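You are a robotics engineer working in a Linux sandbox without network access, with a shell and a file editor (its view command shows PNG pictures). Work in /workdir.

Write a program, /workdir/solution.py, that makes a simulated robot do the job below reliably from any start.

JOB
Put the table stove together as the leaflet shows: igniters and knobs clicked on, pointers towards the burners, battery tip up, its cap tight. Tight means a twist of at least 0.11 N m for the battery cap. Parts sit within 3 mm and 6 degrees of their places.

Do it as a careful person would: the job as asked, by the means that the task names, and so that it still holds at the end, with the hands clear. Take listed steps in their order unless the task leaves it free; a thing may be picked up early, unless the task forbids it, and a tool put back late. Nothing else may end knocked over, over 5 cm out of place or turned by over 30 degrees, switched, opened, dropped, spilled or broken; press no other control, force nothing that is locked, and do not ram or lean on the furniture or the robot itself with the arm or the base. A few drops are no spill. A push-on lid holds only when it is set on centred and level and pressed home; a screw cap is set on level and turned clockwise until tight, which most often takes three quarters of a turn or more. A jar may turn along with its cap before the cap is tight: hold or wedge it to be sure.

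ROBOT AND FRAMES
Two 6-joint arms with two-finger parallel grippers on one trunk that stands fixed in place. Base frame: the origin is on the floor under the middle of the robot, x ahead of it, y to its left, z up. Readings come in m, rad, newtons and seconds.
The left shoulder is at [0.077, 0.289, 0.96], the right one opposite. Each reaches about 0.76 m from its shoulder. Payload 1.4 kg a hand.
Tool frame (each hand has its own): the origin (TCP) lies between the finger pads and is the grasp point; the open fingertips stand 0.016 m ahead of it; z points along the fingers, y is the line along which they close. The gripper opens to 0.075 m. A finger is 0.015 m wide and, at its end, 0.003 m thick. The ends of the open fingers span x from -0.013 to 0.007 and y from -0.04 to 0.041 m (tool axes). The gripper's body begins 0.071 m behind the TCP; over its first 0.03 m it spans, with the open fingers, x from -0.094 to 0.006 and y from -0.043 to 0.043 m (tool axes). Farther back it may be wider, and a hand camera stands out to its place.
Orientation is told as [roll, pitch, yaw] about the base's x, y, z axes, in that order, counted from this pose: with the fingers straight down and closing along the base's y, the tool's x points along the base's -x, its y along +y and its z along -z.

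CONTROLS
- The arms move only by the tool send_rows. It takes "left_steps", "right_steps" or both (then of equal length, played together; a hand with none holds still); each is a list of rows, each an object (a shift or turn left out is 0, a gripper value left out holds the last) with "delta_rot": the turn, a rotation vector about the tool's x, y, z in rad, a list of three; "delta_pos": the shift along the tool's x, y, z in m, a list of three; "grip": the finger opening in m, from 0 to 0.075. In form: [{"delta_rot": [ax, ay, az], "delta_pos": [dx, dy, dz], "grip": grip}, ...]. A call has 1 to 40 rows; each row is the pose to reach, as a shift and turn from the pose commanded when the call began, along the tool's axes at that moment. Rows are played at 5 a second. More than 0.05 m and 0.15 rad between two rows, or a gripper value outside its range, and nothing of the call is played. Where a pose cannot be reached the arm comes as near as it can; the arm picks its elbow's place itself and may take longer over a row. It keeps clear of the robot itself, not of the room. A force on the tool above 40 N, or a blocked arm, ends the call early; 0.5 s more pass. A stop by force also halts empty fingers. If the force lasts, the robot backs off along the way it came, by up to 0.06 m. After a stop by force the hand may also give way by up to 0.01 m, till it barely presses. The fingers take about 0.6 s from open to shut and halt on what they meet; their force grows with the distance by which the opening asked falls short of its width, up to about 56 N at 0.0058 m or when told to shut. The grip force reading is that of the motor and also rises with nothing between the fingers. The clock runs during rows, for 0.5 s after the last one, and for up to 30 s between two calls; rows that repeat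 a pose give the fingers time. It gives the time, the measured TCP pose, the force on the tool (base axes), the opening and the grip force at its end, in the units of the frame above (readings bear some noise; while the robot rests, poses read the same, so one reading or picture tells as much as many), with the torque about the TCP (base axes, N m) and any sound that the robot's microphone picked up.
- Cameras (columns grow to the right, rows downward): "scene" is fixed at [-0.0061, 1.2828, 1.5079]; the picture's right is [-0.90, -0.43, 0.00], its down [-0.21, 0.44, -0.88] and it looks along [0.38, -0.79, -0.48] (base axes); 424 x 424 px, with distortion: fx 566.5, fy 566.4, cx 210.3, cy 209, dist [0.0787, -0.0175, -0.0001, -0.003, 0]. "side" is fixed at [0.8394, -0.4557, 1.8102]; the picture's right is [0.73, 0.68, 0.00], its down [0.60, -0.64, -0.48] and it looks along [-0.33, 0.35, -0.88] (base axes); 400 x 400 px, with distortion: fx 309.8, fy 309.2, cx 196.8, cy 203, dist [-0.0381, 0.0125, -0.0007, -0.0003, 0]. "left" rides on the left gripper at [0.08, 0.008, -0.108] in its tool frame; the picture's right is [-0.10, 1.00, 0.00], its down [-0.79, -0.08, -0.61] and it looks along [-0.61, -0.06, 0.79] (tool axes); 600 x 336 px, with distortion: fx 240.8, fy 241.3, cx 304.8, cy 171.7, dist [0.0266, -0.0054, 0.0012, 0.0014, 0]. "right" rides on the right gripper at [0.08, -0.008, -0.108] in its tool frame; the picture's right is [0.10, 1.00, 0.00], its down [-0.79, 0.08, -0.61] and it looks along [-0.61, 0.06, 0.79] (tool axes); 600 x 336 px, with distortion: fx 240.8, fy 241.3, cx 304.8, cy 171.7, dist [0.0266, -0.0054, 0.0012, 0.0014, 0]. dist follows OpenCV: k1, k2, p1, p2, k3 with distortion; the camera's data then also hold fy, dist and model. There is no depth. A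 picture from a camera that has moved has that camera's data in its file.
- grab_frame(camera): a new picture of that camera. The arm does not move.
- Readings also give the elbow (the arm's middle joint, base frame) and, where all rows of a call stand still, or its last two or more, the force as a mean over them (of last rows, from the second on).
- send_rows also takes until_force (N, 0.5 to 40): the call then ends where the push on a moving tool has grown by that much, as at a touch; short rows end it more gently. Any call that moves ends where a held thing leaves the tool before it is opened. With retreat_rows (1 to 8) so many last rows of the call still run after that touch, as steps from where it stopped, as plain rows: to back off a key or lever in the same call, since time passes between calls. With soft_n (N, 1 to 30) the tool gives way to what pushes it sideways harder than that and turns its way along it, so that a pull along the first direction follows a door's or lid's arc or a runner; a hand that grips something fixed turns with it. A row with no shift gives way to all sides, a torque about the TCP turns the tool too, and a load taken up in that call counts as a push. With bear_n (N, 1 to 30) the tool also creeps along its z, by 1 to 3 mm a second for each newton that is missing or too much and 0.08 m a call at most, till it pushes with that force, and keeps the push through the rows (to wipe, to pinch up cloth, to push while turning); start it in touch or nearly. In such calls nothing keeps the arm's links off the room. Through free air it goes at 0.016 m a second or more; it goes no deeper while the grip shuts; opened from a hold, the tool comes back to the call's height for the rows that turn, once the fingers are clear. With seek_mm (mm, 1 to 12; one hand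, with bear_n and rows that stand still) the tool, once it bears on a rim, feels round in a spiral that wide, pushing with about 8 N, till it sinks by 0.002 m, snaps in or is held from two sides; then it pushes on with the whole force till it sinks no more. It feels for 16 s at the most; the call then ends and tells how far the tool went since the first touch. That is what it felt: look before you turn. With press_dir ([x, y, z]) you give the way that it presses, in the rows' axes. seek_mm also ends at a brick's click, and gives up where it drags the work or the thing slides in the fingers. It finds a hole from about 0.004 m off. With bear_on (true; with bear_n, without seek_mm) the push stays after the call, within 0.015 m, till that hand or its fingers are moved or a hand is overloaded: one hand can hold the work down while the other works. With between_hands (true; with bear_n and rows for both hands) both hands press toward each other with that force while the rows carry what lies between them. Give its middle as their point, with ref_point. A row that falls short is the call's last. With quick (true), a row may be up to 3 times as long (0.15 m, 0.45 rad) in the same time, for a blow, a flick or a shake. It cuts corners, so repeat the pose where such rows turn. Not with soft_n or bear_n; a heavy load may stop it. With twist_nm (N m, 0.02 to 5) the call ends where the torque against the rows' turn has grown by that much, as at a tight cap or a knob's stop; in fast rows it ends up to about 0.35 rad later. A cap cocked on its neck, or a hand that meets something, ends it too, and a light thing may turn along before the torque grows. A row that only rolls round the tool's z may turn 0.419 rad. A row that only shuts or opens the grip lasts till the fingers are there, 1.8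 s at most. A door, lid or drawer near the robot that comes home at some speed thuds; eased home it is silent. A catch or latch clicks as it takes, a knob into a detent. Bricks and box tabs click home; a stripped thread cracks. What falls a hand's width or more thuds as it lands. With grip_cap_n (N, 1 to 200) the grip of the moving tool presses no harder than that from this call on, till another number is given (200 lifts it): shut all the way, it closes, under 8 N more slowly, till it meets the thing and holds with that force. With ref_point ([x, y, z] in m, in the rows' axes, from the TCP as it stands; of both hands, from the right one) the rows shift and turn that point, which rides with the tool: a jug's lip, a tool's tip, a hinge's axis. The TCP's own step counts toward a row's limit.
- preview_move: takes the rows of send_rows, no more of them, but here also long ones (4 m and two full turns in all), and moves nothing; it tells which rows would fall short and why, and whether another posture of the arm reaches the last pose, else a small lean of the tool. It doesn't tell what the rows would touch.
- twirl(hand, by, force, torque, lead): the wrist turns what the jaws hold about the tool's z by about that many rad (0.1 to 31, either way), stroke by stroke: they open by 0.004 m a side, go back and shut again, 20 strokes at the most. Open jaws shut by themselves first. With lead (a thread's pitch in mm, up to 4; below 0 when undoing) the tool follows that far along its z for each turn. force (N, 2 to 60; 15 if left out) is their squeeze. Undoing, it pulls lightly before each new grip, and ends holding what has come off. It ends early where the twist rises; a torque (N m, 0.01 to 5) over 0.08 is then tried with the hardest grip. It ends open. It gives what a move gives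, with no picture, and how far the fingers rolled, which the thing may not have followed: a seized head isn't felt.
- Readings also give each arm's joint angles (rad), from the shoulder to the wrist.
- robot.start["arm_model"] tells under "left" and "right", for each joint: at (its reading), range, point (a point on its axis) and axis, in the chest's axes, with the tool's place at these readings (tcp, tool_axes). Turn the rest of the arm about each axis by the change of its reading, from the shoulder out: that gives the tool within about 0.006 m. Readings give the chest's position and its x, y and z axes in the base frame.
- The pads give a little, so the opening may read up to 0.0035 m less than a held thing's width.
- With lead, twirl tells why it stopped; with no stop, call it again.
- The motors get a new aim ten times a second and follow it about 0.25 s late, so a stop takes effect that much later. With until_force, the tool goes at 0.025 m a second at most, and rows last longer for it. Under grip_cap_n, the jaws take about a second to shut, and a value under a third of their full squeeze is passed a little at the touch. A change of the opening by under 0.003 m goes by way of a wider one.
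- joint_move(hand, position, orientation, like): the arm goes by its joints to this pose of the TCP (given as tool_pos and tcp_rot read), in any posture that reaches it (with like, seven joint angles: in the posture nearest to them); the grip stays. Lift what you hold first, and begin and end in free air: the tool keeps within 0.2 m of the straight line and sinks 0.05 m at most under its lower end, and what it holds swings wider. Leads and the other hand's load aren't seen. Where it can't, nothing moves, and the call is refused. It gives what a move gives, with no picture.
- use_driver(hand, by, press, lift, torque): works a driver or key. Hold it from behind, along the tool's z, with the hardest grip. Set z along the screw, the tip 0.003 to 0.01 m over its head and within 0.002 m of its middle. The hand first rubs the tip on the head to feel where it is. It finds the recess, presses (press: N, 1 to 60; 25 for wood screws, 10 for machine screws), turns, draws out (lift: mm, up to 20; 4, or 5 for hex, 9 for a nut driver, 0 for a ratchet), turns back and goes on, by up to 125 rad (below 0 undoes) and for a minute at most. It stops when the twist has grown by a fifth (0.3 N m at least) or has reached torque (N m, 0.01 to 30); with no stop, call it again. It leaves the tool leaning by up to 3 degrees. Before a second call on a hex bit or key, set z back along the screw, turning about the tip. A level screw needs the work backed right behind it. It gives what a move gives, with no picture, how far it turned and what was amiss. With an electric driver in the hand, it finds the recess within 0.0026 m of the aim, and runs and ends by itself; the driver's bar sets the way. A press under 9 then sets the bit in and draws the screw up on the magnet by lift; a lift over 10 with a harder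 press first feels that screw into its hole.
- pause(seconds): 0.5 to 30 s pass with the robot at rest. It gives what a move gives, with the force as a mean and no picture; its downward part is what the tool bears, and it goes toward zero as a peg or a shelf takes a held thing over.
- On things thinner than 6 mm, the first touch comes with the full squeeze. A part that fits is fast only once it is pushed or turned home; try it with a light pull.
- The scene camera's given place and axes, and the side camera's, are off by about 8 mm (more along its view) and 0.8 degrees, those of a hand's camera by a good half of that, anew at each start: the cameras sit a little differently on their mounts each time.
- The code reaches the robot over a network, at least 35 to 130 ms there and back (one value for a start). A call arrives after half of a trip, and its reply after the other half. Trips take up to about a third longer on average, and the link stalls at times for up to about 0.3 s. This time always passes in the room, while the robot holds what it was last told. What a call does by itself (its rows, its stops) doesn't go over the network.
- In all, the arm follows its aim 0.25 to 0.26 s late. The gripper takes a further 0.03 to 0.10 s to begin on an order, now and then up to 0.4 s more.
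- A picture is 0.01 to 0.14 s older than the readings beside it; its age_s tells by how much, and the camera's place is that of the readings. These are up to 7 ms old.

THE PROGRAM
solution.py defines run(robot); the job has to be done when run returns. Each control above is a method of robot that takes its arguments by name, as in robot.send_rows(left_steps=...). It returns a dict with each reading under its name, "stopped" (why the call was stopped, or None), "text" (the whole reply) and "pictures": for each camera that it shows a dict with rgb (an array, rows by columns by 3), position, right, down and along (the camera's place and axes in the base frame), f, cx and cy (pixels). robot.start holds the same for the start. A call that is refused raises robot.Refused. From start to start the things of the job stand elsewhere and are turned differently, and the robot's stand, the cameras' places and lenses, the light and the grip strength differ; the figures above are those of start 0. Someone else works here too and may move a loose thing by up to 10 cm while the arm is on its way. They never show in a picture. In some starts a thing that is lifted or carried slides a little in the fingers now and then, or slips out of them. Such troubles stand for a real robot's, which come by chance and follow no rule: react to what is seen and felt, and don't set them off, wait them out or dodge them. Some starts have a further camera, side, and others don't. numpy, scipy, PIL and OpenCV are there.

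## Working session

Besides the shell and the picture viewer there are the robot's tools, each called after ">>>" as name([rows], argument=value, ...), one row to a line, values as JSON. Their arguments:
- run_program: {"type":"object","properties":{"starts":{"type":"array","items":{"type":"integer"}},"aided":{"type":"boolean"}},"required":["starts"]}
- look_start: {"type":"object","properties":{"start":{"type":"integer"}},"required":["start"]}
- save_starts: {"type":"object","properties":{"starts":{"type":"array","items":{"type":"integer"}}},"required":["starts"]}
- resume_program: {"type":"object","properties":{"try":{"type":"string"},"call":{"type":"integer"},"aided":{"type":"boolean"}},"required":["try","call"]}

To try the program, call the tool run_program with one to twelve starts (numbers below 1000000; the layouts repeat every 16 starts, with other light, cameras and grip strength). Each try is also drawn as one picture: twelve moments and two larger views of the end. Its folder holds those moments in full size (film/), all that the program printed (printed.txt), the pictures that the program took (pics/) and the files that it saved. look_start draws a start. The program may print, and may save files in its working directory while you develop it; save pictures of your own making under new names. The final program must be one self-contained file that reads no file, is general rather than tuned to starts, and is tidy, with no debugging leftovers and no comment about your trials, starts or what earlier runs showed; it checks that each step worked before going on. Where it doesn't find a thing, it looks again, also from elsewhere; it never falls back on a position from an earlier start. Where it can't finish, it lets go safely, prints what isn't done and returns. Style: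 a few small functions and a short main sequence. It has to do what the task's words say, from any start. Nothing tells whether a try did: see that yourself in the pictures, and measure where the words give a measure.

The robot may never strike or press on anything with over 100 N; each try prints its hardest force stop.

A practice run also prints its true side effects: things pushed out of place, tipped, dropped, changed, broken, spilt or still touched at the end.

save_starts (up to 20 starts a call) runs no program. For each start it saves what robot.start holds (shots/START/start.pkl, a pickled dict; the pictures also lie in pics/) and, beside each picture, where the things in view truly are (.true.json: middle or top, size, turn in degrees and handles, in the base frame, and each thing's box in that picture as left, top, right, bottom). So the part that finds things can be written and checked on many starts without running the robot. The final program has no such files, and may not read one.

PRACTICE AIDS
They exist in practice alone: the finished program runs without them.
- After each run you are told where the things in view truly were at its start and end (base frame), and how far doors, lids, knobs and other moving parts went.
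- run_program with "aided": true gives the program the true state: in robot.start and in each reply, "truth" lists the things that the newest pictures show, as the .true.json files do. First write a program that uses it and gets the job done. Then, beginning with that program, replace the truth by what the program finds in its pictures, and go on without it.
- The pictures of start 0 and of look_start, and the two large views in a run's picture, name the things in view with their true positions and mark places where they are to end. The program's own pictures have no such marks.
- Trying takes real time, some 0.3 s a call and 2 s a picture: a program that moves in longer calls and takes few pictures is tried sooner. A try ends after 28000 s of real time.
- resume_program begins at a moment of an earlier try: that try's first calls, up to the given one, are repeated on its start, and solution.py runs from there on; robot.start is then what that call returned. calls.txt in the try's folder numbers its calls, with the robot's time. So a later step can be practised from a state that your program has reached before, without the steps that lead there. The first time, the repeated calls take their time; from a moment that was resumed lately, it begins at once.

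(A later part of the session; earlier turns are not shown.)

View /workdir/runs/029_start1222/film.png

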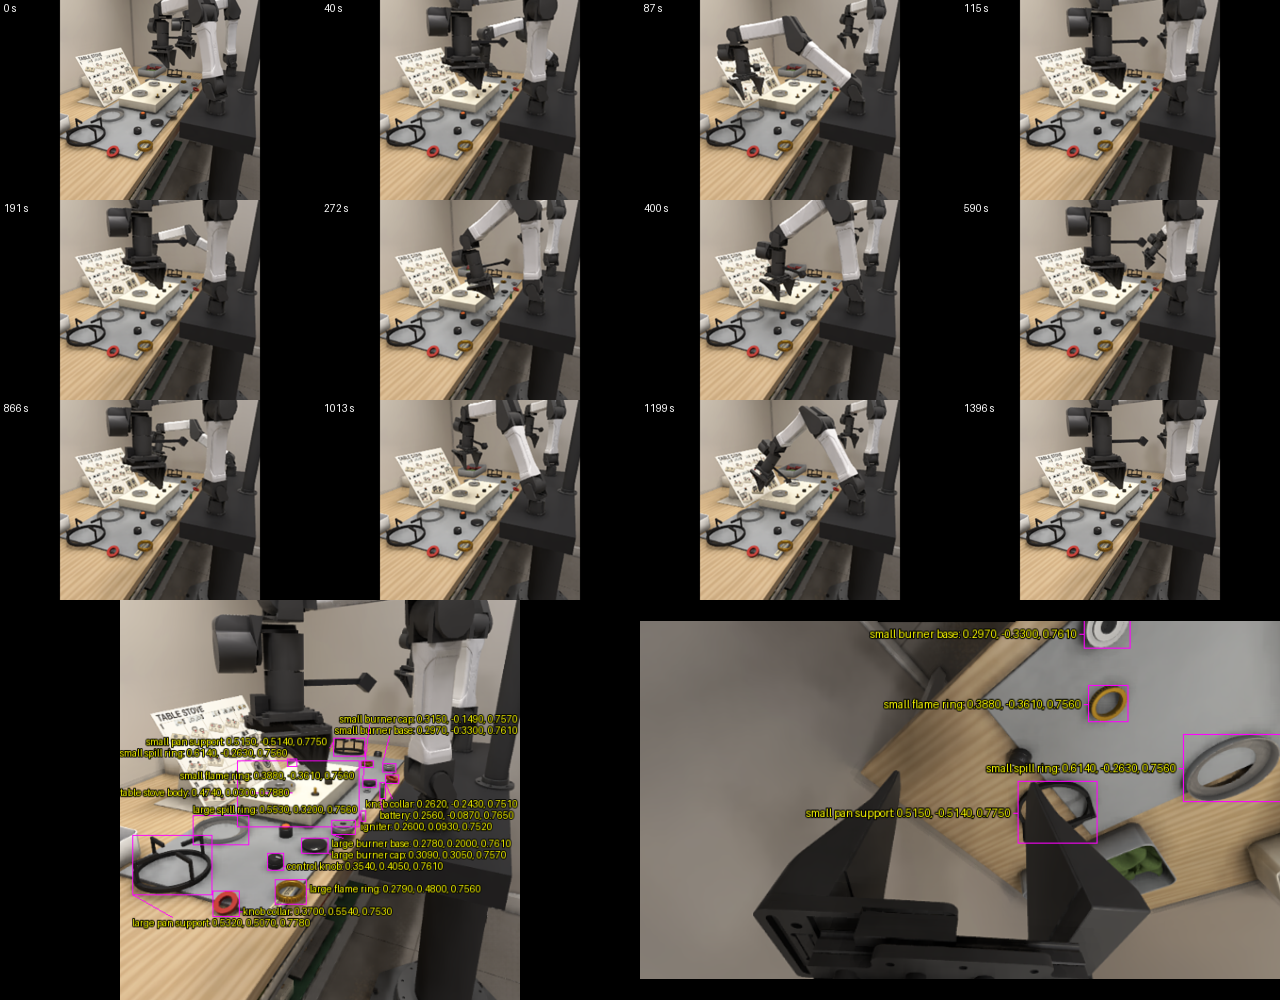

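```bash
cd /workdir; cat src/80_work.py
```

```text
# ---------------------------------------------------------------- the work

PARKED = np.array([-0.78, 0.05, 1.65, 1.4, 1.57, 0])
STEADY, PINCH = spread(0.4, 0.15), np.array([0, 0, 0.01])
TRIES, TWIST, EASY_REACH, LITTLE, SWING = 20, 0.25, 0.595, 0.045, 31


def tube_of(stove_pose):
    return carry(stove_pose, AHEAD * KNOB_X * MM)


def pointer_of(view, knob):
    """By how much the knob's white line is turned from the x axis of its pose."""
    def seen(frames, along, across):
        points = carry(centred @ frames, lattice(along, across, (22, 22, 1)))
        return cv2.remap(view.rgb.mean(-1, dtype=np.float32), view.pixel(points).astype(np.float32), None, cv2.INTER_CUBIC)

    centred = pose(Part(KNOB, knob.pose, spread(1.5, 0.1)).match(view, [], STEADY).step[:3]) @ knob.pose
    frames = np.vstack([lifted(turns(UP, np.arange(120) * 3 * DEG), up * MM) for up in np.linspace(-1.6, 1.6, 9)])
    line = seen(frames, (4.8, 13.8, 9), (-0.5, 0.5, 2))
    around = np.hstack([seen(frames, (4.8, 12.3, 6), (-2.8, 2.8, 2)), seen(frames, (1.5, 2.8, 3), (-0.5, 0.5, 2))])
    best, along, across = frames[np.argmax(line.mean(1) - 0.3 * line.std(1) - around.mean(1))], (5.5, 13, 8), (-3, 3, 25)
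    patch = seen(best[None], along, across).reshape(25, 8)
    weights = (patch - 0.6 * np.percentile(patch, 20) - 0.4 * patch.max(0)).clip(1e-6)
    middles = np.linspace(*across) @ weights / weights.sum(0)
    return wrapped(yaw_of(best) + np.polyfit(np.r_[0, np.linspace(*along)], np.r_[0, middles], 1, w=np.r_[0.2, np.ones(8)])[0])


def squared_up(part):
    """Levels a part that stands flat; turns a round part that leans about its own axis till its y axis is level."""
    if tilt_of(part.pose) < 4 * DEG:
        part.pose = pose(part.middle, UP * yaw_of(part.pose)) @ pose(-UP * part.shape.top / 2)
    elif not part.kind.folds:
        part.pose = part.pose @ pose(turn=UP * np.arctan2(part.pose[2, 1], part.pose[2, 0]))


class Work:
    """What the robot knows of the table, and the steps that it takes on it."""

    def __init__(self, robot):
        self.arms = [Arm(robot, side) for side in ("left", "right")]
        self.stove, self.mat = None, None
        self.loose, self.fitted, self.ruled_out, self.searches = [], [], [], 0
        self.furniture = [placed(Shape(bars=[((170, -900, 700), (900, 900, 815))]))]
        self.rng = np.random.default_rng(0)

    def parts(self, but=None):
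        return [part for part in self.fitted + self.loose if part is not but]

    def things(self, but=None):
        return [self.stove] * bool(self.stove) + self.parts(but) + self.furniture

    def hiding(self, but=None):
        return [*self.things(but), BODY]

    def possible(self, kind, place):
        """Whether the place is on the stove or the free part of the table, and not one at which this kind was looked for in vain."""
        x, y, _ = carry(inverse(self.mat.pose), place)
        over_stove = all(abs(carry(inverse(self.stove.pose), place)[:2]) < STOVE.box[1, :2])
        on_label = kind is IGNITER and abs(x + 0.17) < 0.025 and abs(y - 0.453) < 0.078
        return (-0.25 < x < (0.2 if abs(y) > 0.41 else 0.225) and abs(y) < 0.66 and over_stove == (place[2] > PLATE_Z)
                and not on_label and not any(k is kind and norm(place - at) < 0.02 for k, at in self.ruled_out))

    def park(self, arm):
        if norm(arm.q - PARKED) > 0.3:
            arm.follow(route(arm, PARKED, self.things()))

    def go(self, arm, q, grip=None, load=None):
        if q is None:
            raise Trouble("it is out of reach")
        for other in self.arms:
            if other is not arm:
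                self.park(other)
        insist_on(arm.follow(route(arm, q, self.things(load), load), grip, stride=0.025 if load else 0.04))
        if norm((arm.tool - arm.tool_at(q))[:3, 3]) > 0.05:
            raise Trouble("the arm did not get there")

    def hover(self, arm, tool, height, grip=None, load=None):
        self.go(arm, raised(arm, arm.joints_for(tool), tool[2, 3] + height), grip, load)

    def look(self, arm, load=None):
        """A view from the arm's camera; what it shows of the stove, and of parts on it that are not too near, corrects the arm's pose."""
        view, pivot = arm.look(), arm.tool[:3, 3]
        if load:
            load.pose = arm.tool @ load.in_hand
        marks = [part for part in self.fitted if part.shape.distance(carry(inverse(part.pose), [view.eye]))[0] > 0.09]
        match = functools.partial(fit, view, [self.stove, *marks], pivot, others=[part for part in self.parts() if part not in marks])
        found = match(arm.doubt(pivot))
        if found.length > 700 and (found.support < 0.6 or found.surprise > 4):
            wide = match(arm.doubt(pivot) + spread(8, 2), tries=12)
            if wide.support > max(found.support + 0.08, 0.55):
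                arm.cov += 0.3 * arm.UNKNOWN
                found = match(arm.doubt(pivot), tries=0, start=wide.step)
        arm.sure = found.support > (0.37 if found.length > 1500 and found.surprise < 3 else 0.45) and found.length > 250 and found.surprise < 6
        if arm.sure:
            arm.correct(found, pivot)
        if load:
            load.pose = arm.tool @ load.in_hand
        return arm.view()

    def views_from(self, stations):
        """A view from each arm and its joint angles, as far as the arms get there."""
        views = []
        for arm, q in stations:
            with contextlib.suppress(Trouble):
                arm.droop = np.zeros(6)
                if norm(q - arm.q) > 0.1:
                    self.go(arm, q, OPEN)
                views.append(self.look(arm))
        return views

    def views_of(self, arm, place, distance, wishes, but=None):
        options = (vantage(arm, place, distance, self.things(but), *wish) for wish in wishes)
        return self.views_from((arm, q) for q in options if q is not None)

    def glimpses(self, arm, distance, wishes):
        """Views for each place and heading that the arm gets to, with no correction of its pose."""
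        for place, heading in wishes:
            try:
                self.go(arm, vantage(arm, np.array([*place, PLATE_Z]), distance, self.things(), heading, -15), OPEN)
            except Trouble:
                continue
            yield arm.look()

    def find_stove(self, arm):
        wishes = ((0.52, 0), 0), ((0.44, -0.08), 0), ((0.6, 0), 0), ((0.52, 0.12), 30), ((0.52, -0.12), -30), ((0.4, 0.05), 0)
        for view in self.glimpses(arm, 0.31, wishes):
            seen = stove_sighting(view)
            if seen is not None:
                self.stove = self.stove or placed(STOVE, pose([*seen[:2, 3], PLATE_Z], UP * yaw_of(seen)))
                pivot = self.stove.pose[:3, 3]
                start = step_between(self.stove.pose, seen, pivot)
                arm.correct(fit(arm.view(), [self.stove], pivot, arm.doubt(pivot), tries=0, start=start), pivot)
                arm.grey = mat_colour(arm.view(), self.stove)
                return
        raise Trouble("the stove was not found")

    def survey(self):
        """Views of the whole table, from other places each time."""
        places = carry(self.mat.pose, lattice((-240, 240, 19), (-630, 630, 48), (12, 12, 1)))
        places[STOVE.distance(carry(inverse(self.stove.pose), places)) < 0, 2] = PLATE_Z + 0.025
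        return self.views_from(covering_views(self.arms, places, self.stove, self.things(), self.rng))

    def take_stock(self):
        for arm in self.arms:
            self.find_stove(arm)
            place = self.stove.pose[:3, 3] + [-0.02, 0.05 * np.sign(arm.chain.foot[1]), 0.012]
            self.views_of(arm, place, 0.22, ((70, -15), (-70, -5), (0, 30)))
        self.mat = placed(MAT, pose([*self.stove.pose[:2, 3], MAT_Z]))
        self.furniture.append(placed(BOARD, self.mat.pose @ pose(-0.03 * AHEAD) @ BOARD_POSE))
        views = self.survey()
        self.mat = mat_under(self.stove, views)
        self.furniture = [self.mat, placed(TABLE, self.mat.pose), placed(BOARD, self.mat.pose @ BOARD_POSE)]
        self.loose = find_parts([kind for kind in LEAFLET for _ in kind.seats], views, self.hiding(), self.possible)
        for part in self.loose:
            squared_up(part)

    def spots_for(self, part):
        return free_spots(part, self.stove, self.mat, self.parts(part))

    def plan(self, part, seat):
        return next_leg(self.arms, part, self.stove.pose @ seat, self.things(part), lambda: self.spots_for(part))

    def difficulty(self, part, T):
        return (strain(self.arms, part.kind, T, self.things(part)) + grasps_of(part.kind)[1]).min()

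    def nearest_arm(self, place):
        return min(self.arms, key=lambda arm: norm(arm.chain.foot - place))

    def sighting(self, part, views, reach):
        """The pose that the views bear out best: near the one known, or another within reach of it."""
        kind, others, slack = part.kind, self.hiding(part), spread(1, 0.3)
        options = [best_pose([Part(kind, part.pose, part.cov + spread(4, 3), familiar=max(part.familiar, 0.8))], views, others, slack)]
        for level in LEVELS[:1 + (part.middle[2] > PLATE_Z)]:
            options += candidates(kind, views, [likely_places(view, [kind], level, self.possible) for view in views], others, slack, [])
        for found in options:
            found.shift = norm(found.middle - part.middle)
            found.score -= 0.1 * ramp(found.shift, 0.01, 0.04) + (found.shift > reach)
        return max(options, key=lambda found: found.score)

    def inspect(self, arm, part, reach=0.16):
        """Looks at the part closely, and if need be from farther off, and takes in how it lies now; tells whether it was seen."""
        for distance, wishes, needed in ((0.16, ((-55, 10), (55, 10)), 0.3), (0.25, ((60, -5), (0, -20), (-60, -5)), 0.22)):
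            views = self.views_of(arm, part.middle, distance + 0.8 * part.shape.radius, wishes, part)
            best = self.sighting(part, views, reach)
            if best.score > (needed + 0.04 * part.troubles if part.familiar < 1 else 0.22):
                break
        else:
            return False
        part.pose, part.cov, part.score = best.pose, best.cov, best.score
        if part.kind is KNOB:
            part.pose = part.pose @ pose(turn=UP * np.angle(sum(np.exp(1j * pointer_of(view, part)) for view in views)))
            part.shape, part.cov = KNOB_IN_DETAIL, np.diag(np.diag(part.cov) * [1, 1, 1, 1, 1, 0]) + spread(0.3, 0.5)
            best_pose([part], views, self.hiding(part), spread(1, 0.3))
        part.cov = part.cov + spread(0.7, 0.5)
        squared_up(part)
        return best.shift < 0.025 or self.inspect(arm, part, 0.025)

    def search(self, kind):
        """Looks all over the table for a further part of this kind; the second time also behind the stove, by drawing it near."""
        self.searches += 1
        if self.searches > 8:
            raise Trouble("it was not found")
        if self.searches == 2 and self.stove.pose[0, 3] > 0.51:
            self.move_stove(-LITTLE * AHEAD)
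        views = self.survey()
        found = [part for level in LEVELS for part in find_parts([kind], views, self.hiding(), self.possible, level)]
        if found:
            self.loose.append(max(found, key=lambda part: part.score))
            squared_up(self.loose[-1])
        else:
            self.ruled_out = []

    def rule_out(self, part):
        self.loose.remove(part)
        self.ruled_out.append((part.kind, part.middle))

    def find(self, kind, seat):
        """A loose part of this kind, seen from close by."""
        while True:
            parts = [part for part in self.loose if part.kind is kind]
            for part in sorted(parts, key=lambda part: norm(part.middle - carry(self.stove.pose, seat[:3, 3]))):
                leg = self.plan(part, seat)
                if self.inspect(leg.arm if leg.cost < np.inf else self.nearest_arm(part.middle), part):
                    return part
                self.rule_out(part)
            self.search(kind)

    def recheck(self, arm, part):
        """Looks at the part from where the hand is; it has to be where it was, or only nudged."""
        view, body = arm.look(), placed(BODY.shape, pose([0.02, 0, 0.01]))
        for nudge, tries, needed in ((0, 3, 0.17 if part.kind is IGNITER else 0.25), (spread(3, 8), 8, 0.35)):
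            part.cov = part.cov + nudge
            found = part.match(view, self.hiding(part), STEADY, tries)
            if found.support > needed:
                part.take_in(found, STEADY)
                return found
            if found.length < 40 or not in_sight(view.eye, part.middle[None], [body])[0]:
                return found
        raise Trouble("it has been moved")

    def pick(self, arm, part, grasp):
        kind = part.kind
        above = 0.02 + (0.015 if part.lying else part.shape.top - kind.tip)
        self.hover(arm, part.pose @ grasp, above, min(opening_for(kind) + 0.015, OPEN))
        arm.settle(lifted(part.pose @ grasp, above - 0.01), 0.004)
        self.recheck(arm, part)
        for height in (0.003, 0, 0):
            arm.settle(lifted(part.pose @ grasp, height), 0.001 + height, opening_for(kind))
            self.recheck(arm, part)
            if norm((arm.tool - part.pose @ grasp)[:3, 3]) < 0.002:
                break
        slip = step_between(inverse(grasp), inverse(arm.tool) @ part.pose, PINCH)
        if norm(slip[:3]) > 0.01:
            raise Trouble("the hand did not get to it")
        arm.grip(0)
        part.in_hand = part.taken = nudged(inverse(grasp), slip * [1, 0, 1, 0, 1, 0], PINCH)
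        if not self.holds(arm, part):
            part.troubles += 2 * (arm.gap > kind.width)
            arm.grip(opening_for(kind))
        arm.rise(0.03, 0.005)
        if not self.holds(arm, part):
            raise Trouble("the grasp missed it")
        part.familiar = 1

    def holds(self, arm, part):
        return -0.0035 < arm.gap - part.kind.width < (0.0003 if part.kind is IGNITER else 0.002)

    def measure_load(self, arm, part):
        """Looks how the part sits between the fingers: as it was taken, unless it has clearly slid."""
        view, slack = self.look(arm, part), spread(0.2, 0.1)
        if not self.holds(arm, part):
            raise Trouble("it slipped out of the fingers")
        swing = lever(part.middle - carry(arm.tool, PINCH)) @ both_axes(arm.tool)
        steady, slid = (Part(part.kind, arm.tool @ part.taken, swing @ doubt @ swing.T, part.shape)
                        for doubt in (spread([1.2, 0.4, 1], [1.5, 2, 2.5]), spread([3.2, 0.5, 3.2], [3.5, 6, 4])))
        for guess, tries in ((steady, 2), (slid, 6)):
            guess.found = guess.match(view, [], slack, tries)
            guess.take_in(guess.found, slack)
        best = slid if slid.found.support > max(steady.found.support + 0.13, 0.5) else steady
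        if best.found.support > 0.25:
            part.pose, part.in_hand = best.pose, inverse(arm.tool) @ best.pose
        if best is slid:
            part.taken = part.in_hand
        return best.found

    def line_up(self, arm, part, target, height):
        """Brings the held part to that height over the target."""
        for more in (0.012, 0, 0, 0, 0):
            self.measure_load(arm, part)
            off = step_between(lifted(target, height), part.pose, target[:3, 3] + UP * height)
            if norm(off[:2]) < 0.0015 and abs(off[2]) < 0.003 and norm(off[3:5]) < 2 * DEG and abs(off[5]) < 1.5 * DEG:
                break
            arm.settle(lifted(target, height + more) @ inverse(part.in_hand), 0.001 + more / 4)

    def push_home(self, arm, part, seat):
        """Feels the part into its seat and presses it on if it is one that clicks; tells whether it went in."""
        kind, arm.sounds = part.kind, ""
        arm.approach(lifted(seat, max(kind.sink - 0.003, -0.001)) @ inverse(part.in_hand))
        for feeling, play in (({"bear_n": 3}, 0.003), ({"bear_n": 8, "seek_mm": 5}, 0.006)):
            arm.send([arm.aim] * (5 + int(kind.sink / 0.003)), press_dir=arm.downwards(), **feeling)
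            self.measure_load(arm, part)
            off = (part.pose - seat)[:3, 3]
            if "snap" in arm.sounds or off[2] < max(0.0035, 0.4 * kind.sink, kind.sink - 0.02) and norm(off[:2]) < play + kind.drop:
                if kind.clicks:
                    self.click(arm)
                return True
            if norm(off[:2]) > 0.006:
                break
        return False

    def click(self, arm):
        """Presses down, harder each time, till the part is heard to snap on."""
        q = arm.q
        for force in (8, 13, 19, 25):
            if "snap" in arm.sounds or arm.push(q, -force * UP):
                break
        if arm.aim is not arm.reading:
            arm.relax()

    def place(self, arm, part, target, seated):
        height = part.kind.sink * seated + 0.005
        self.hover(arm, lifted(target, height) @ inverse(part.in_hand), 0.022, load=part)
        for _ in range(4):
            self.line_up(arm, part, target, height)
            if not seated:
                arm.approach(lifted(target, -0.001) @ inverse(part.in_hand))
            if not seated or self.push_home(arm, part, target):
                return
            arm.rise(target[2, 3] + height + 0.01 - part.pose[2, 3])
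        raise Trouble("it did not go home")

    def let_go(self, arm, part):
        """Opens the hand, with no push or pull left in the arm, and lifts it clear."""
        part.pose, part.cov = arm.tool @ part.in_hand, spread(2, 3)
        arm.send([arm.reading], opening_for(part.kind))
        arm.rise(0.04)

    def sits(self, arm, part, seat):
        """Whether the part was heard to snap on and stayed so, or else one of a few views shows it in its seat."""
        if part.kind.clicks:
            return "snap" in arm.sounds and "pop" not in arm.sounds
        middle = carry(seat, UP * part.shape.top / 2)
        further = (view for wish in ((0, -15), (60, 0), (-60, 0)) for view in self.views_of(arm, carry(seat, UP * part.shape.top), 0.18, [wish]))
        for view in itertools.chain([self.look(arm)], further):
            seen = Part(part.kind, seat, spread([2, 2, 1], [2, 2, 3]))
            found = seen.match(view, self.hiding(part), STEADY, 3)
            seen.take_in(found, STEADY)
            if found.support > 0.3 and max(norm(seen.middle - middle), 0.035 * tilt_of(seen.pose)) < part.kind.play:
                return True
        return False

    def set_aside(self, arm, part, origin):
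        rest = rest_for(arm, part, self.things(part), self.spots_for(part))
        with contextlib.suppress(Trouble):
            self.place(arm, part, origin if rest is None else rest, False)

    def carry_over(self, part, leg):
        """Takes the part one leg of its way; if it can't be placed there, it is set aside."""
        if leg.cost == np.inf:
            raise Trouble("no grasp brings it to its place")
        arm, origin = leg.arm, part.pose
        arm.droop = np.zeros(6)
        arm.failed.append(origin @ leg.grasp)
        try:
            self.pick(arm, part, leg.grasp)
            arm.failed[-1] = leg.target @ leg.grasp
            self.place(arm, part, leg.target, leg.last)
        except Trouble:
            if self.holds(arm, part):
                self.set_aside(arm, part, origin)
            raise
        finally:
            arm.droop = np.zeros(6)
            if self.holds(arm, part):
                self.let_go(arm, part)

    def shift(self, motion):
        """Takes the stove, and all that is on it, to have moved so."""
        for thing in [self.stove, *self.fitted, *(part for part in self.loose if part.middle[2] > PLATE_Z)]:
            thing.pose = motion @ thing.pose

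    def slide(self, by):
        """How the stove moves when its battery tube is dragged by that much: it also turns, as the tube is off its middle."""
        tube = tube_of(self.stove.pose)
        return nudged(np.eye(4), np.r_[by, SWING * np.cross(tube - self.stove.pose[:3, 3], by)], tube)

    @contextlib.contextmanager
    def supposing(self, by):
        motion = self.slide(by)
        self.shift(motion)
        try:
            yield
        finally:
            self.shift(inverse(motion))

    def room_left(self, by, part, T):
        """How far the stove, slid by that much, would keep from the part at the pose T."""
        return min(STOVE.distance(carry(inverse(self.slide(share * by) @ self.stove.pose) @ T, part.shape.points)).min() for share in (0.5, 1))

    def in_the_way(self, by):
        return [part for part in self.loose if part.middle[2] < PLATE_Z
                and self.room_left(by, part, part.pose) < min(self.room_left(0 * by, part, part.pose), 0.008)]

    def clear_the_way(self, by):
        """Sets aside the parts that the stove would run into."""
        for _ in range(TRIES):
            part = next(iter(self.in_the_way(by)), None)
            if part is None:
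                return
            if not self.inspect(self.nearest_arm(part.middle), part):
                self.loose.remove(part)
                continue
            legs = [next_leg(self.arms, part, spot @ pose(turn=UP * yaw_of(part.pose)), self.things(part), list) for spot in self.spots_for(part)]
            leg = min(legs, key=lambda leg: leg.cost - 200 * min(self.room_left(by, part, leg.target), 0.06))
            leg.last = False
            if leg.cost == np.inf:
                break
            with contextlib.suppress(Trouble):
                self.carry_over(part, leg)
        raise Trouble("parts lie in the stove's way")

    def drag_stove(self, by):
        """Grips the battery tube and slides the stove over the mat. Fingers along the way give least, and pull better than they push."""
        handle, grasps = pose(tube_of(self.stove.pose) - 0.002 * UP), grasps_of(BATTERY_CAP)[0]
        along = grasps[..., :3, 2] @ unit(by)
        costs = strain(self.arms, BATTERY_CAP, handle, self.things()) + 5 * along - 15 * along ** 2
        with self.supposing(by):
            costs += strain(self.arms, BATTERY_CAP, pose(by) @ handle, self.things())
        if costs.min() == np.inf:
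            raise Trouble("no grasp can move the stove")
        side, heading, way = np.unravel_index(np.argmin(costs), costs.shape)
        arm, tool = self.arms[side], handle @ grasps[heading, way]
        self.hover(arm, tool, 0.045, opening_for(BATTERY_CAP))
        for height in (0.025, 0.003, 0):
            self.look(arm)
            arm.settle(lifted(tool, height), 0.002 + height / 8)
        arm.grip(0)
        moved = arm.drag(by)
        if norm(moved - by) > 0.5 * norm(by):
            arm.failed.append(tool)
        arm.grip(opening_for(BATTERY_CAP))
        arm.rise(0.04)
        self.refind_stove(arm, moved)

    def refind_stove(self, arm, moved):
        """Finds the stove somewhere on the way that the hand went, as it may have slipped."""
        pivot = self.stove.pose[:3, 3]
        guesses = [step_between(np.eye(4), self.slide(share * moved), pivot) for share in np.linspace(1, 0, int(norm(moved) / 0.015) + 2)]
        for view in self.glimpses(arm, 0.27, [((pivot + moved)[:2], heading) for heading in (0, 45, -45, 90, -90)]):
            near, far = (arm.doubt(pivot) + spread([size, size, 0], [0, 0, size / 2]) for size in (7, 60))
            found = max((fit(view, [self.stove, *self.fitted], pivot, far, self.loose, 10, guess, near) for guess in guesses),
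                        key=lambda found: found.support)
            if found.support > 0.43:
                self.shift(nudged(np.eye(4), found.step * [1, 1, 0, 0, 0, 1], pivot))
                for other in self.arms:
                    other.cov[6:12, 6:12] += spread([3, 3, 0], [0, 0, 0.4])
                return
        raise Lost("the stove was not found again")

    def move_stove(self, by):
        """Slides the stove's battery tube by that much, or as nearly as three pulls get it."""
        goal, way = tube_of(self.stove.pose) + by, unit(by)
        for _ in range(3):
            by = self.on_mat(goal - tube_of(self.stove.pose))
            if by @ way < 0.01:
                return
            self.clear_the_way(by)
            with contextlib.suppress(Trouble):
                self.drag_stove(by)

    def on_mat(self, by):
        """The shift, changed so that the stove's corners keep off the mat's long edges."""
        corners = STOVE.box[1] * [[1, 1, 0], [1, -1, 0], [-1, 1, 0], [-1, -1, 0]]
        x = carry(inverse(self.mat.pose) @ self.slide(by) @ self.stove.pose, corners)[:, 0]
        return by + AHEAD * (max(MAT.box[0, 0] - x.min(), 0) + min(MAT.box[1, 0] - x.max(), 0))

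    def draw_near(self):
        """Draws the stove nearer if its battery tube is too far off for a cap to be turned on it."""
        tube = tube_of(self.stove.pose)
        excess = norm((tube - self.nearest_arm(tube).chain.foot) * FLAT) - EASY_REACH
        if excess > 0.015:
            self.move_stove(-excess * AHEAD)

    def make_room(self, part):
        """Slides the stove out of the way if that makes the part much easier to take."""
        def cost(by):
            with self.supposing(by):
                return self.difficulty(part, part.pose)

        now = cost(np.zeros(3))
        if now > 14 and part.middle[2] < PLATE_Z:
            shifts = [self.on_mat(size * heading[:3, 0]) for size in (0.035, 0.07, 0.11, 0.15) for heading in HEADINGS[::3]]
            costs = [cost(by) + 3 + 130 * norm(by) + 100 * max(by[0], 0) + 10 * len(self.in_the_way(by)) for by in shifts]
            if min(costs) < now:
                self.move_stove(shifts[np.argmin(costs)])

    def fit_part(self, kind, seat):
        """Brings a part of this kind to the seat, over as many legs and tries as it takes."""
        trouble, self.searches = Trouble("it could not be brought to its place"), 0
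        for arm in self.arms:
            arm.failed = []
        for _ in range(TRIES):
            part = self.find(kind, seat)
            try:
                self.make_room(part)
                leg = self.plan(part, seat)
                self.carry_over(part, leg)
                if leg.last and not self.sits(leg.arm, part, leg.target):
                    raise Trouble("it does not sit right")
            except Trouble as latest:
                trouble, part.troubles = latest, part.troubles + 1
                if part.troubles >= 4 and part.familiar < 1:
                    self.rule_out(part)
                continue
            if leg.last:
                part.pose, part.home = leg.target, True
                self.loose.remove(part)
                self.fitted.append(part)
                return
        raise trouble

    def thread_left(self, arm, cap):
        """Measures how high the cap still stands over the plate."""
        found = fit(self.look(arm), [cap], cap.middle, spread([0.3, 0.3, 2], 1), tries=6)
        if found.support > 0.4:
            cap.pose = lifted(cap.pose, found.step[2])
        return cap.pose[2, 3] - PLATE_Z

    def screw_down(self, arm, cap, grasp, angle):
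        """Turns the cap clockwise, stroke by stroke; tells whether it is down and has stopped the hand twice running."""
        opening, stops = opening_for(cap.kind), 0
        self.hover(arm, cap.pose @ grasp, 0.04, opening)
        self.look(arm)
        arm.settle(lifted(cap.pose @ grasp, 0.024), 0.002)
        for _ in range(int(2 * THREAD / PITCH * 2 * np.pi / angle)):
            nearly = self.thread_left(arm, cap) < 0.0017
            tools = cap.pose @ turns(UP, -np.linspace(0, angle, int(angle / (0.06 if nearly else 0.125)) + 2)) @ grasp
            arm.settle(tools[0], 0.001)
            if norm((arm.tool - tools[0])[:3, 3]) > 0.007:
                return False
            arm.grip(0)
            stopped = arm.follow(arm.joints_for(tools[1:]), bear_n=4, press_dir=arm.downwards(), twist_nm=TWIST)
            held = self.holds(arm, cap)
            arm.grip(opening)
            stops = stops + 1 if held and nearly and "torque" in str(stopped) else 0
            if stops == 2:
                return True
            back = arm.joints_for(lifted(tools[::-1], 0.006))
            arm.follow(back[np.argmin(norm(back - arm.q)):][::-2][::-1])
        return False

    def tighten(self):
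        cap, tight = self.fitted[-1], False
        for _ in range(4):
            arm, grasp, angle = stroke_for(self.arms, cap, self.things(cap))
            arm.failed.append(cap.pose @ grasp)
            arm.droop = np.zeros(6)
            with contextlib.suppress(Trouble):
                tight = self.screw_down(arm, cap, grasp, angle)
            arm.rise(0.04)
            if tight:
                return
        raise Trouble("it did not get tight")

    def withdraw(self):
        for arm in self.arms:
            self.park(arm)
```

```bash
cd /workdir; cat src/35_finding.py; grep -n "SPILL" src/25_things.py; ls dev | tr '\n' ' '; ls runs/029_start1222/pics | head -8
```

```text
# ---------------------------------------------------------------- finding parts

def ramp(x, zero, one):
    return np.clip((x - zero) / (one - zero), 0, 1)


def mat_colour(view, stove):
    """The colour of the grey mat, as the plate's cream shows it."""
    points = carry(stove.pose, lattice((-100, 100, 12), (-180, 180, 20), (0, 0, 1)))
    return np.percentile(view.at(view.rgb, view.pixel(points[view.shows(points)])), 65, axis=0) / [1.62, 1.56, 1.41]


def colours_of(view):
    """How much each pixel is of each colour, from 0 to 255."""
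    if view.colours is None:
        r, g, b = np.moveaxis(view.rgb / view.grey.astype(np.float32), -1, 0)
        light = (r + g + b) / 3
        red, yellow = (r - g) / (light + 0.05), (g - b) / (light + 0.05)
        plain = ramp(np.hypot(red, yellow), 0.26, 0.14)
        spot = (view.rgb + np.float32(1)) / (cv2.medianBlur(view.rgb, 55) + np.float32(1))
        whitish = ramp(light, 0.55, 0.85) * ramp(np.hypot(red, yellow), 0.32, 0.18)
        white = whitish * ramp(spot[..., 2], 1.05, 1.25)
        shares = {
            "dark": ramp(light, 0.75, 0.45) * ramp(np.hypot(red, yellow), 0.45, 0.25),
            "grey": ramp(light, 0.35, 0.55) * plain,
            "white": white,
            "white on cream": np.maximum(white, whitish * ramp(spot[..., 2] / spot[..., 0], 1.03, 1.09)),
            "wood": ramp(red + yellow, 0.15, 0.3),
            "red": ramp(red, 0.3, 0.55) * ramp(yellow, 0.28, 0.15),
            "orange": ramp(red, 0.45, 0.65) * ramp(yellow, 0.15, 0.28),
            "brass": ramp(yellow, 0.33, 0.48) * ramp(red, 0.6, 0.45) * ramp(red, -0.05, 0.05),
            "green": ramp(yellow - red, 0.1, 0.3) * ramp(red, -0.08, -0.25)}
        view.colours = {colour: np.uint8(255 * share) for colour, share in shares.items()}
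    return view.colours


def paint_in(view, colour, height):
    return colours_of(view)["white on cream" if colour == "white" and height > PLATE_Z - 0.01 else colour]


class Part:
    """A part, its pose, and the doubt about that as the covariance of a step about its middle.

    Shadows spoil colours, so a part that was seen or held before is granted at least the likeness `familiar`.
    """

    def __init__(self, kind, T, cov, shape=None, familiar=0):
        self.kind, self.shape, self.pose, self.cov = kind, shape or kind.shape, T, cov
        self.familiar, self.home, self.troubles = familiar, False, 0

    @property
    def middle(self):
        return carry(self.pose, UP * self.shape.top / 2)

    @property
    def lying(self):
        return tilt_of(self.pose) > 50 * DEG

    def shown(self, view, others):
        """The share of the part that the view shows."""
        points = carry(self.pose, self.shape.points[::5])
        return visible(view, points, others).mean()

    def painted(self, view, T, others):
        """How well the colours agree with the part at this pose."""
        shares, ring = [], turns(UP, np.arange(24) * np.pi / 12)[:, :3, 0]
        for colour, inner, outer, z in self.kind.paint:
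            points = carry(T, (ring * np.resize(np.linspace(inner, outer, 5), 24)[:, None] + UP * z) * MM)
            points = points[visible(view, points, [placed(self.shape, T), *others])]
            if len(points):
                shares.append(view.at(paint_in(view, colour, T[2, 3]), view.pixel(points)).mean() / 255)
        return np.mean(shares) if shares else 0.0

    def has_ends(self, view, T):
        """How clearly the colour changes at the ends of a lying part, which tells it from a stretch of some long edge."""
        axis = carry(T, np.outer([-0.35, -0.2, 0.2, 0.35, 0.5, 0.65, 1.15, 1.3], UP * self.shape.top))
        below, foot, head, above = np.log1p(view.at(view.rgb, view.pixel(axis)).reshape(4, 2, 3).mean(1))
        return ramp(abs(below - foot).max() + abs(head - above).max(), 0.15, 0.45)

    def has_pin(self, view, T):
        """How clearly a speck shows at the tip, as the igniter's metal pin does."""
        tip, size = carry(T, UP * 0.0235), view.lens["f"] * MM / norm(view.eye - T[:3, 3])
        patch = cv2.getRectSubPix(view.rgb, (41, 41), tuple(view.pixel(tip).clip(0, view.rgb.shape[1::-1])))
        light = cv2.GaussianBlur(np.log1p(patch.mean(-1, dtype=np.float32)), (0, 0), 0.4 * size)
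        dip = cv2.morphologyEx(light, cv2.MORPH_BLACKHAT, cv2.getStructuringElement(cv2.MORPH_ELLIPSE, (int(4.5 * size) | 1,) * 2))
        near = view.pixel(tip + lattice(*[(-1.5, 1.5, 3)] * 3)) - view.pixel(tip) + 20
        return ramp(view.at(dip - cv2.GaussianBlur(dip, (0, 0), 3 * size), near).max(), 0.02, 0.12)

    def doubtful(self, things):
        """A mark against a part that floats, is sunk in the stove or the furniture, or may be a piece of the leaflet's print."""
        points = carry(self.pose, self.shape.points[::7])
        gaps = {thing.shape: thing.shape.distance(carry(inverse(thing.pose), points)).min() for thing in things
                if not isinstance(thing, Part) or thing.home}
        printed = gaps.get(BOARD, 1) < 0.015 and self.kind is not BATTERY
        return 0.25 * ramp(abs(min(gaps.values())), 0.006, 0.013) + 0.12 * printed * (1 - self.familiar)

    def match(self, view, others, slack, tries=2):
        """Fits the part to a view whose own place is in doubt by `slack`; the score tells how well that went."""
        found = fit(view, [self], self.middle, self.cov + slack, others, tries)
        T = nudged(self.pose, found.step, self.middle)
        likeness = ramp(self.painted(view, T, others), 0.05, 0.6) * (self.has_ends(view, T) if self.lying else 1)
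        found.score = found.support * max(likeness, self.familiar)
        if self.kind is IGNITER and self.familiar < 1:
            found.score *= 0.5 + 0.6 * self.has_pin(view, T)
        return found

    def take_in(self, found, slack):
        prior = self.cov + slack
        gain = self.cov @ np.linalg.inv(prior)
        self.pose = nudged(self.pose, gain @ found.step, self.middle)
        self.cov = self.cov - gain @ (prior - found.cov) @ gain.T


def in_sight(eye, points, things):
    """Whether none of the things stands between the eye and each point."""
    clear = np.ones(len(points), bool)
    for thing in things:
        back = inverse(thing.pose)
        clear &= ~thing.shape.hides(carry(back, points), carry(back, eye))
    return clear


def visible(view, points, things):
    return view.shows(points) & in_sight(view.eye, points, things)


def stove_guesses(view):
    """Poses of the stove that put its two burner seats on circles in the picture."""
    plane, apart = Plane(view, PLATE_Z + SEAT_TOP * MM), 2 * SIDE_Y * MM
    large, small = (plane.peaks(plane.circles(r), 7, 0.04) for r in STOVE.discs[[0, 4], 1])
    pairs = sorted(((s + t, a, b) for s, a in large for t, b in small if abs(norm(a - b) - apart) < 0.035), key=lambda pair: -pair[0])
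    return [pose(view.eye + ((a + b) / 2 - view.eye) * apart / norm(a - b), UP * np.arctan2(b[0] - a[0], a[1] - b[1]))
            @ pose(np.array([-SEAT_X, 0, -SEAT_TOP]) * MM) for _, a, b in pairs[:4]]


def stove_sighting(view):
    """The stove's pose as it appears in the view, or None."""
    best = 0.47, None
    for seen in stove_guesses(view):
        for needed in (0.15, 0.25, best[0]):
            pivot = carry(seen, [SEAT_X * MM, 0, 0])
            found = fit(view, [placed(STOVE, seen)], pivot, spread([3, 3, 5], [3, 3.5, 1.2]), tries=12)
            seen = nudged(seen, found.step, pivot)
            if found.support < needed:
                break
        else:
            best = found.support, seen
    return best[1]


def mat_under(stove, views):
    """The mat, laid round the stove so that the table's wood begins at its edges."""
    maps = np.zeros((len(Plane.X), len(Plane.Y), 2), np.float32)
    for view in views:
        plane = Plane(view, MAT_Z, stove)
        maps[plane.cells] += np.dstack([plane.laid(colours_of(view)["wood"]) / 255 * plane.weights, plane.weights])

    def best_shift(T, axis):
        half, other = MAT.bars[0, 1, [axis, 1 - axis]] / MM
        spans = ((-half - 110, half + 110, int(half) + 111), (-other, other, 120))
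        cells = (carry(T, lattice(*spans[::1 - 2 * axis], (0, 0, 1)))[:, 1::-1] - [Plane.Y[0], Plane.X[0]]) / Plane.CELL
        shape = (spans[1 - axis][2], spans[axis][2], 2)
        wood, weight = cv2.remap(maps, np.float32(cells).reshape(shape), None, cv2.INTER_LINEAR).sum(axis).T
        rise = np.convolve(wood / (weight + 1), [1, 1, 1, 1, 0, -1, -1, -1, -1], "same")
        scores = rise[int(half):] - rise[:-int(half)]
        return scores.max(), (np.argmax(scores) - 55) * 2 * MM

    options = []
    for yaw in np.arange(-8, 8.1, 0.2) * DEG:
        T = pose([*stove.pose[:2, 3], MAT_Z], UP * yaw) @ pose(-0.02 * AHEAD)
        (along, x), (across, y) = best_shift(T, 0), best_shift(T, 1)
        options.append((2 * along + across, T @ pose([x, y, 0])))
    return placed(MAT, max(options, key=lambda option: option[0])[1])


def likely_places(view, kinds, level, possible):
    """For each kind, where the view looks like such a part standing at about that level, and how much."""
    plane, places = Plane(view, level + 0.012), {}
    for kind in kinds:
        colour, inner, outer, z = kind.paint[0]
        inner, outer, around = (0, 5, 15) if kind.slender else (inner, outer, outer + 5)
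        share = plane.laid(paint_in(view, colour, level)) / np.float32(255)
        score = plane.mean(share, inner * MM, outer * MM)
        if colour != "grey":
            score -= plane.mean(share, around * MM, (around + 5) * MM) * (2 if kind.slender else 1)
        if not kind.slender:
            score *= ramp(plane.circles(kind.shape.discs[0, 1]), -0.05, 0.6)
        height = level + z * MM
        peaks = [(value, view.eye + (place - view.eye) * (height - view.eye[2]) / (place[2] - view.eye[2]))
                 for value, place in plane.peaks(score, 20 * len(kind.seats), 0.02) if value > 0.1]
        places[kind] = [(value, place) for value, place in peaks if possible(kind, place)][:5 * len(kind.seats)]
    return places


def guesses_at(place, kind, view):
    """The ways in which a part of this kind may stand, lean over the mat's edge or lie, with its paint at the place."""
    ray, z = (place - view.eye) / (place - view.eye)[2], kind.paint[0][3] * MM
    leans = [(0, 0)] + [(0.3, way) for way in np.arange(4) * np.pi / 2 if kind.folds != 4]
    if kind.slender:
        leans = [(0, 0)] + [(lean, way) for lean, ways in ((np.pi / 2, 12), (1.15, 6), (0.8, 6)) for way in np.arange(ways) * 2 * np.pi / ways]
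    for (lean, way), yaw in itertools.product(leans, (0, 30, 60) if kind.folds == 4 else (0,)):
        turn, lying = pose(turn=UP * way) @ pose(turn=LEFT * lean) @ pose(turn=UP * (yaw * DEG - way)), lean > 1
        cov = spread([2.5, 2.5, 1], [8, 8, 12 if kind.slender else 1] if lean else [3, 3, 10 if kind.folds == 4 else 1])
        cov[:3, :3] += np.outer(ray, ray) * (5 * MM) ** 2
        cov[:3, :3] += np.outer(turn[:3, 2], turn[:3, 2]) * (lying * 5 * MM) ** 2
        paint_at = place + ray * (kind.shape.radius - z if lying else 0)
        yield Part(kind, pose(paint_at) @ turn @ pose(-UP * (0.42 * kind.shape.top if lying else z)), cov)


def best_pose(guesses, views, others, slack):
    """The guess that the views, in their order, bear out best, improved by them."""
    for part in guesses:
        part.scores, part.score = [], 0
    for view, kept in zip(views, (5, 3, 2, 1, 1)):
        for part in guesses:
            found = part.match(view, others, slack, 1 if len(guesses) > 5 else 2)
            part.scores.append(found.score - 0.004 * found.surprise ** 2)
            if found.score > 0.25:
                part.take_in(found, slack)
            counted = sorted(part.scores)[len(part.scores) // 4:]
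            part.score = sum(counted) / max(len(counted) + 0.3, 1.7) - 0.04 * (tilt_of(part.pose) > 8 * DEG)
            part.score -= part.doubtful(others)
        guesses = sorted(guesses, key=lambda part: -part.score)[:kept]
    return guesses[0]


def overlap(part, place, radius=0):
    local = carry(inverse(part.pose), place)
    return norm(local - UP * local[2].clip(0, part.shape.top)) < max(part.shape.radius + 0.003, radius, 0.012)


def candidates(kind, views, places, things, slack, tried):
    """Parts of this kind at the places on which the views agree most, other than those in `tried`, to which they are added."""
    def open_to(view, place):
        return norm(view.eye - place) < 0.52 and visible(view, place[None], things)[0]

    known = [thing for thing in things if isinstance(thing, Part) and (not thing.home or thing.kind.paint[0][0] == kind.paint[0][0])]
    votes = [(value, place, view) for view, found in zip(views, places) for value, place in found[kind]
             if open_to(view, place) and not any(overlap(part, place) for part in known)]
    ranked, parts = [], []
    for value, place, view in votes:
        showing = [other for other in views if open_to(other, place)]
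        agreeing = sum(max([v for v, p, by in votes if by is other and norm(p - place) < 0.018], default=0) for other in showing)
        ranked.append((agreeing / (len(showing) + 1) + 0.3 * value - 0.3 * norm(view.eye - place), place, view, showing))
    for _, place, view, showing in sorted(ranked, key=lambda entry: -entry[0]):
        if len(parts) < 3 * len(kind.seats) and all(norm(place - other) > max(kind.shape.radius / 2, 0.018) for other in tried):
            tried.append(place)
            guesses = list(guesses_at(place, kind, view))
            shares = {other: guesses[0].shown(other, things) for other in showing}
            showing = [other for other in showing if other is view or shares[other] > 0.6]
            showing.sort(key=lambda other: norm(other.eye - place) - 0.1 * (other is view) - shares[other])
            parts.append(best_pose(guesses, showing, things, slack))
    return [part for part in parts if not any(overlap(other, part.middle) for other in known)]


def find_parts(kinds, views, things, possible, level=LEVELS[0]):
    """The most convincing parts that fit side by side at possible places; `kinds` names each kind as often as it is wanted."""
    places, tried = [likely_places(view, set(kinds), level, possible) for view in views], {kind: [] for kind in kinds}
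    wanted, parts, chosen = list(kinds), [], []
    for needed in (0.5, 0.35, 0.2):
        for kind in dict.fromkeys(wanted):
            parts += candidates(kind, views, places, things + chosen, spread(2, 0.5), tried[kind])
        for part in sorted(parts, key=lambda part: -part.score):
            if part.score > needed and part.kind in wanted and not any(overlap(other, part.middle, part.shape.radius) for other in chosen):
                chosen.append(part)
                wanted.remove(part.kind)
    return chosen
007_start35.pkl 007_start54.pkl _core.py a1.py a2.py a3.py a4.py a5.py ba.py ba2.py base.py body.npy body.py body2.py build.py cache cal2.pkl cal2.py cal3.py cal_data.pkl calib0.py calib1.py cfg.json col.py crop.py det.py det16.pkl det17.pkl det18.pkl det19.pkl det20.pkl det21.pkl det22.pkl det23.pkl det24.pkl det25.pkl det26.pkl det27.pkl detall.sh dv.py ed.py exp1.py fake.py fing.py held.py igt.py jt.py kin.py ld.py lk.py logw.py mos.py obs.pkl p_cam.py parts_ba.py parts_ba2.py plan_test.py play.py rc.py rd.py reach.py run_dev.py run_exp1.py run_main.py run_rep.py run_survey.py sh.py shp.py sm.py st_sits.py stops.py stove_ba.py stove_fits.pkl stove_fits2.pkl sv.py sv2.py t.py t1.py t2.py t3.py t4.py t5.py t_aim.py t_b4.py t_b5.py t_b6.py t_b7.py t_body.py t_cam.py t_cam2.py t_cov.py t_dry.py t_f.py t_find.py t_find2.py t_fz.py t_gap.py t_ig.py t_ig2.py t_ig3.py t_ig4.py t_ig5.py t_ig6.py t_ig7.py t_ig8.py t_ins.py t_kn.py t_kn2.py t_kn3.py t_l10.py t_l10b.py t_l11.py t_l4.py t_l4b.py t_l5.py t_l5b.py t_l5c.py t_l5d.py t_l9.py t_lf.py t_lf2.py t_main.py t_mat.py t_mem.py t_mem2.py t_miss.py t_near.py t_r2.py t_r3.py t_raw.py t_rc.py t_rough.py t_shift.py t_shift2.py t_shift3.py t_sp.py t_st.py t_stock.py t_sv.py t_w.py t_why.py t_why2.py t_x.py tr.sh vis0.py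 x1.py x2.py x3.py x4.py x5.py x6.py x7.py 000_left.json
000_left.png
000_right.json
000_right.png
000_scene.json
000_scene.png
000_side.json
000_side.png
```

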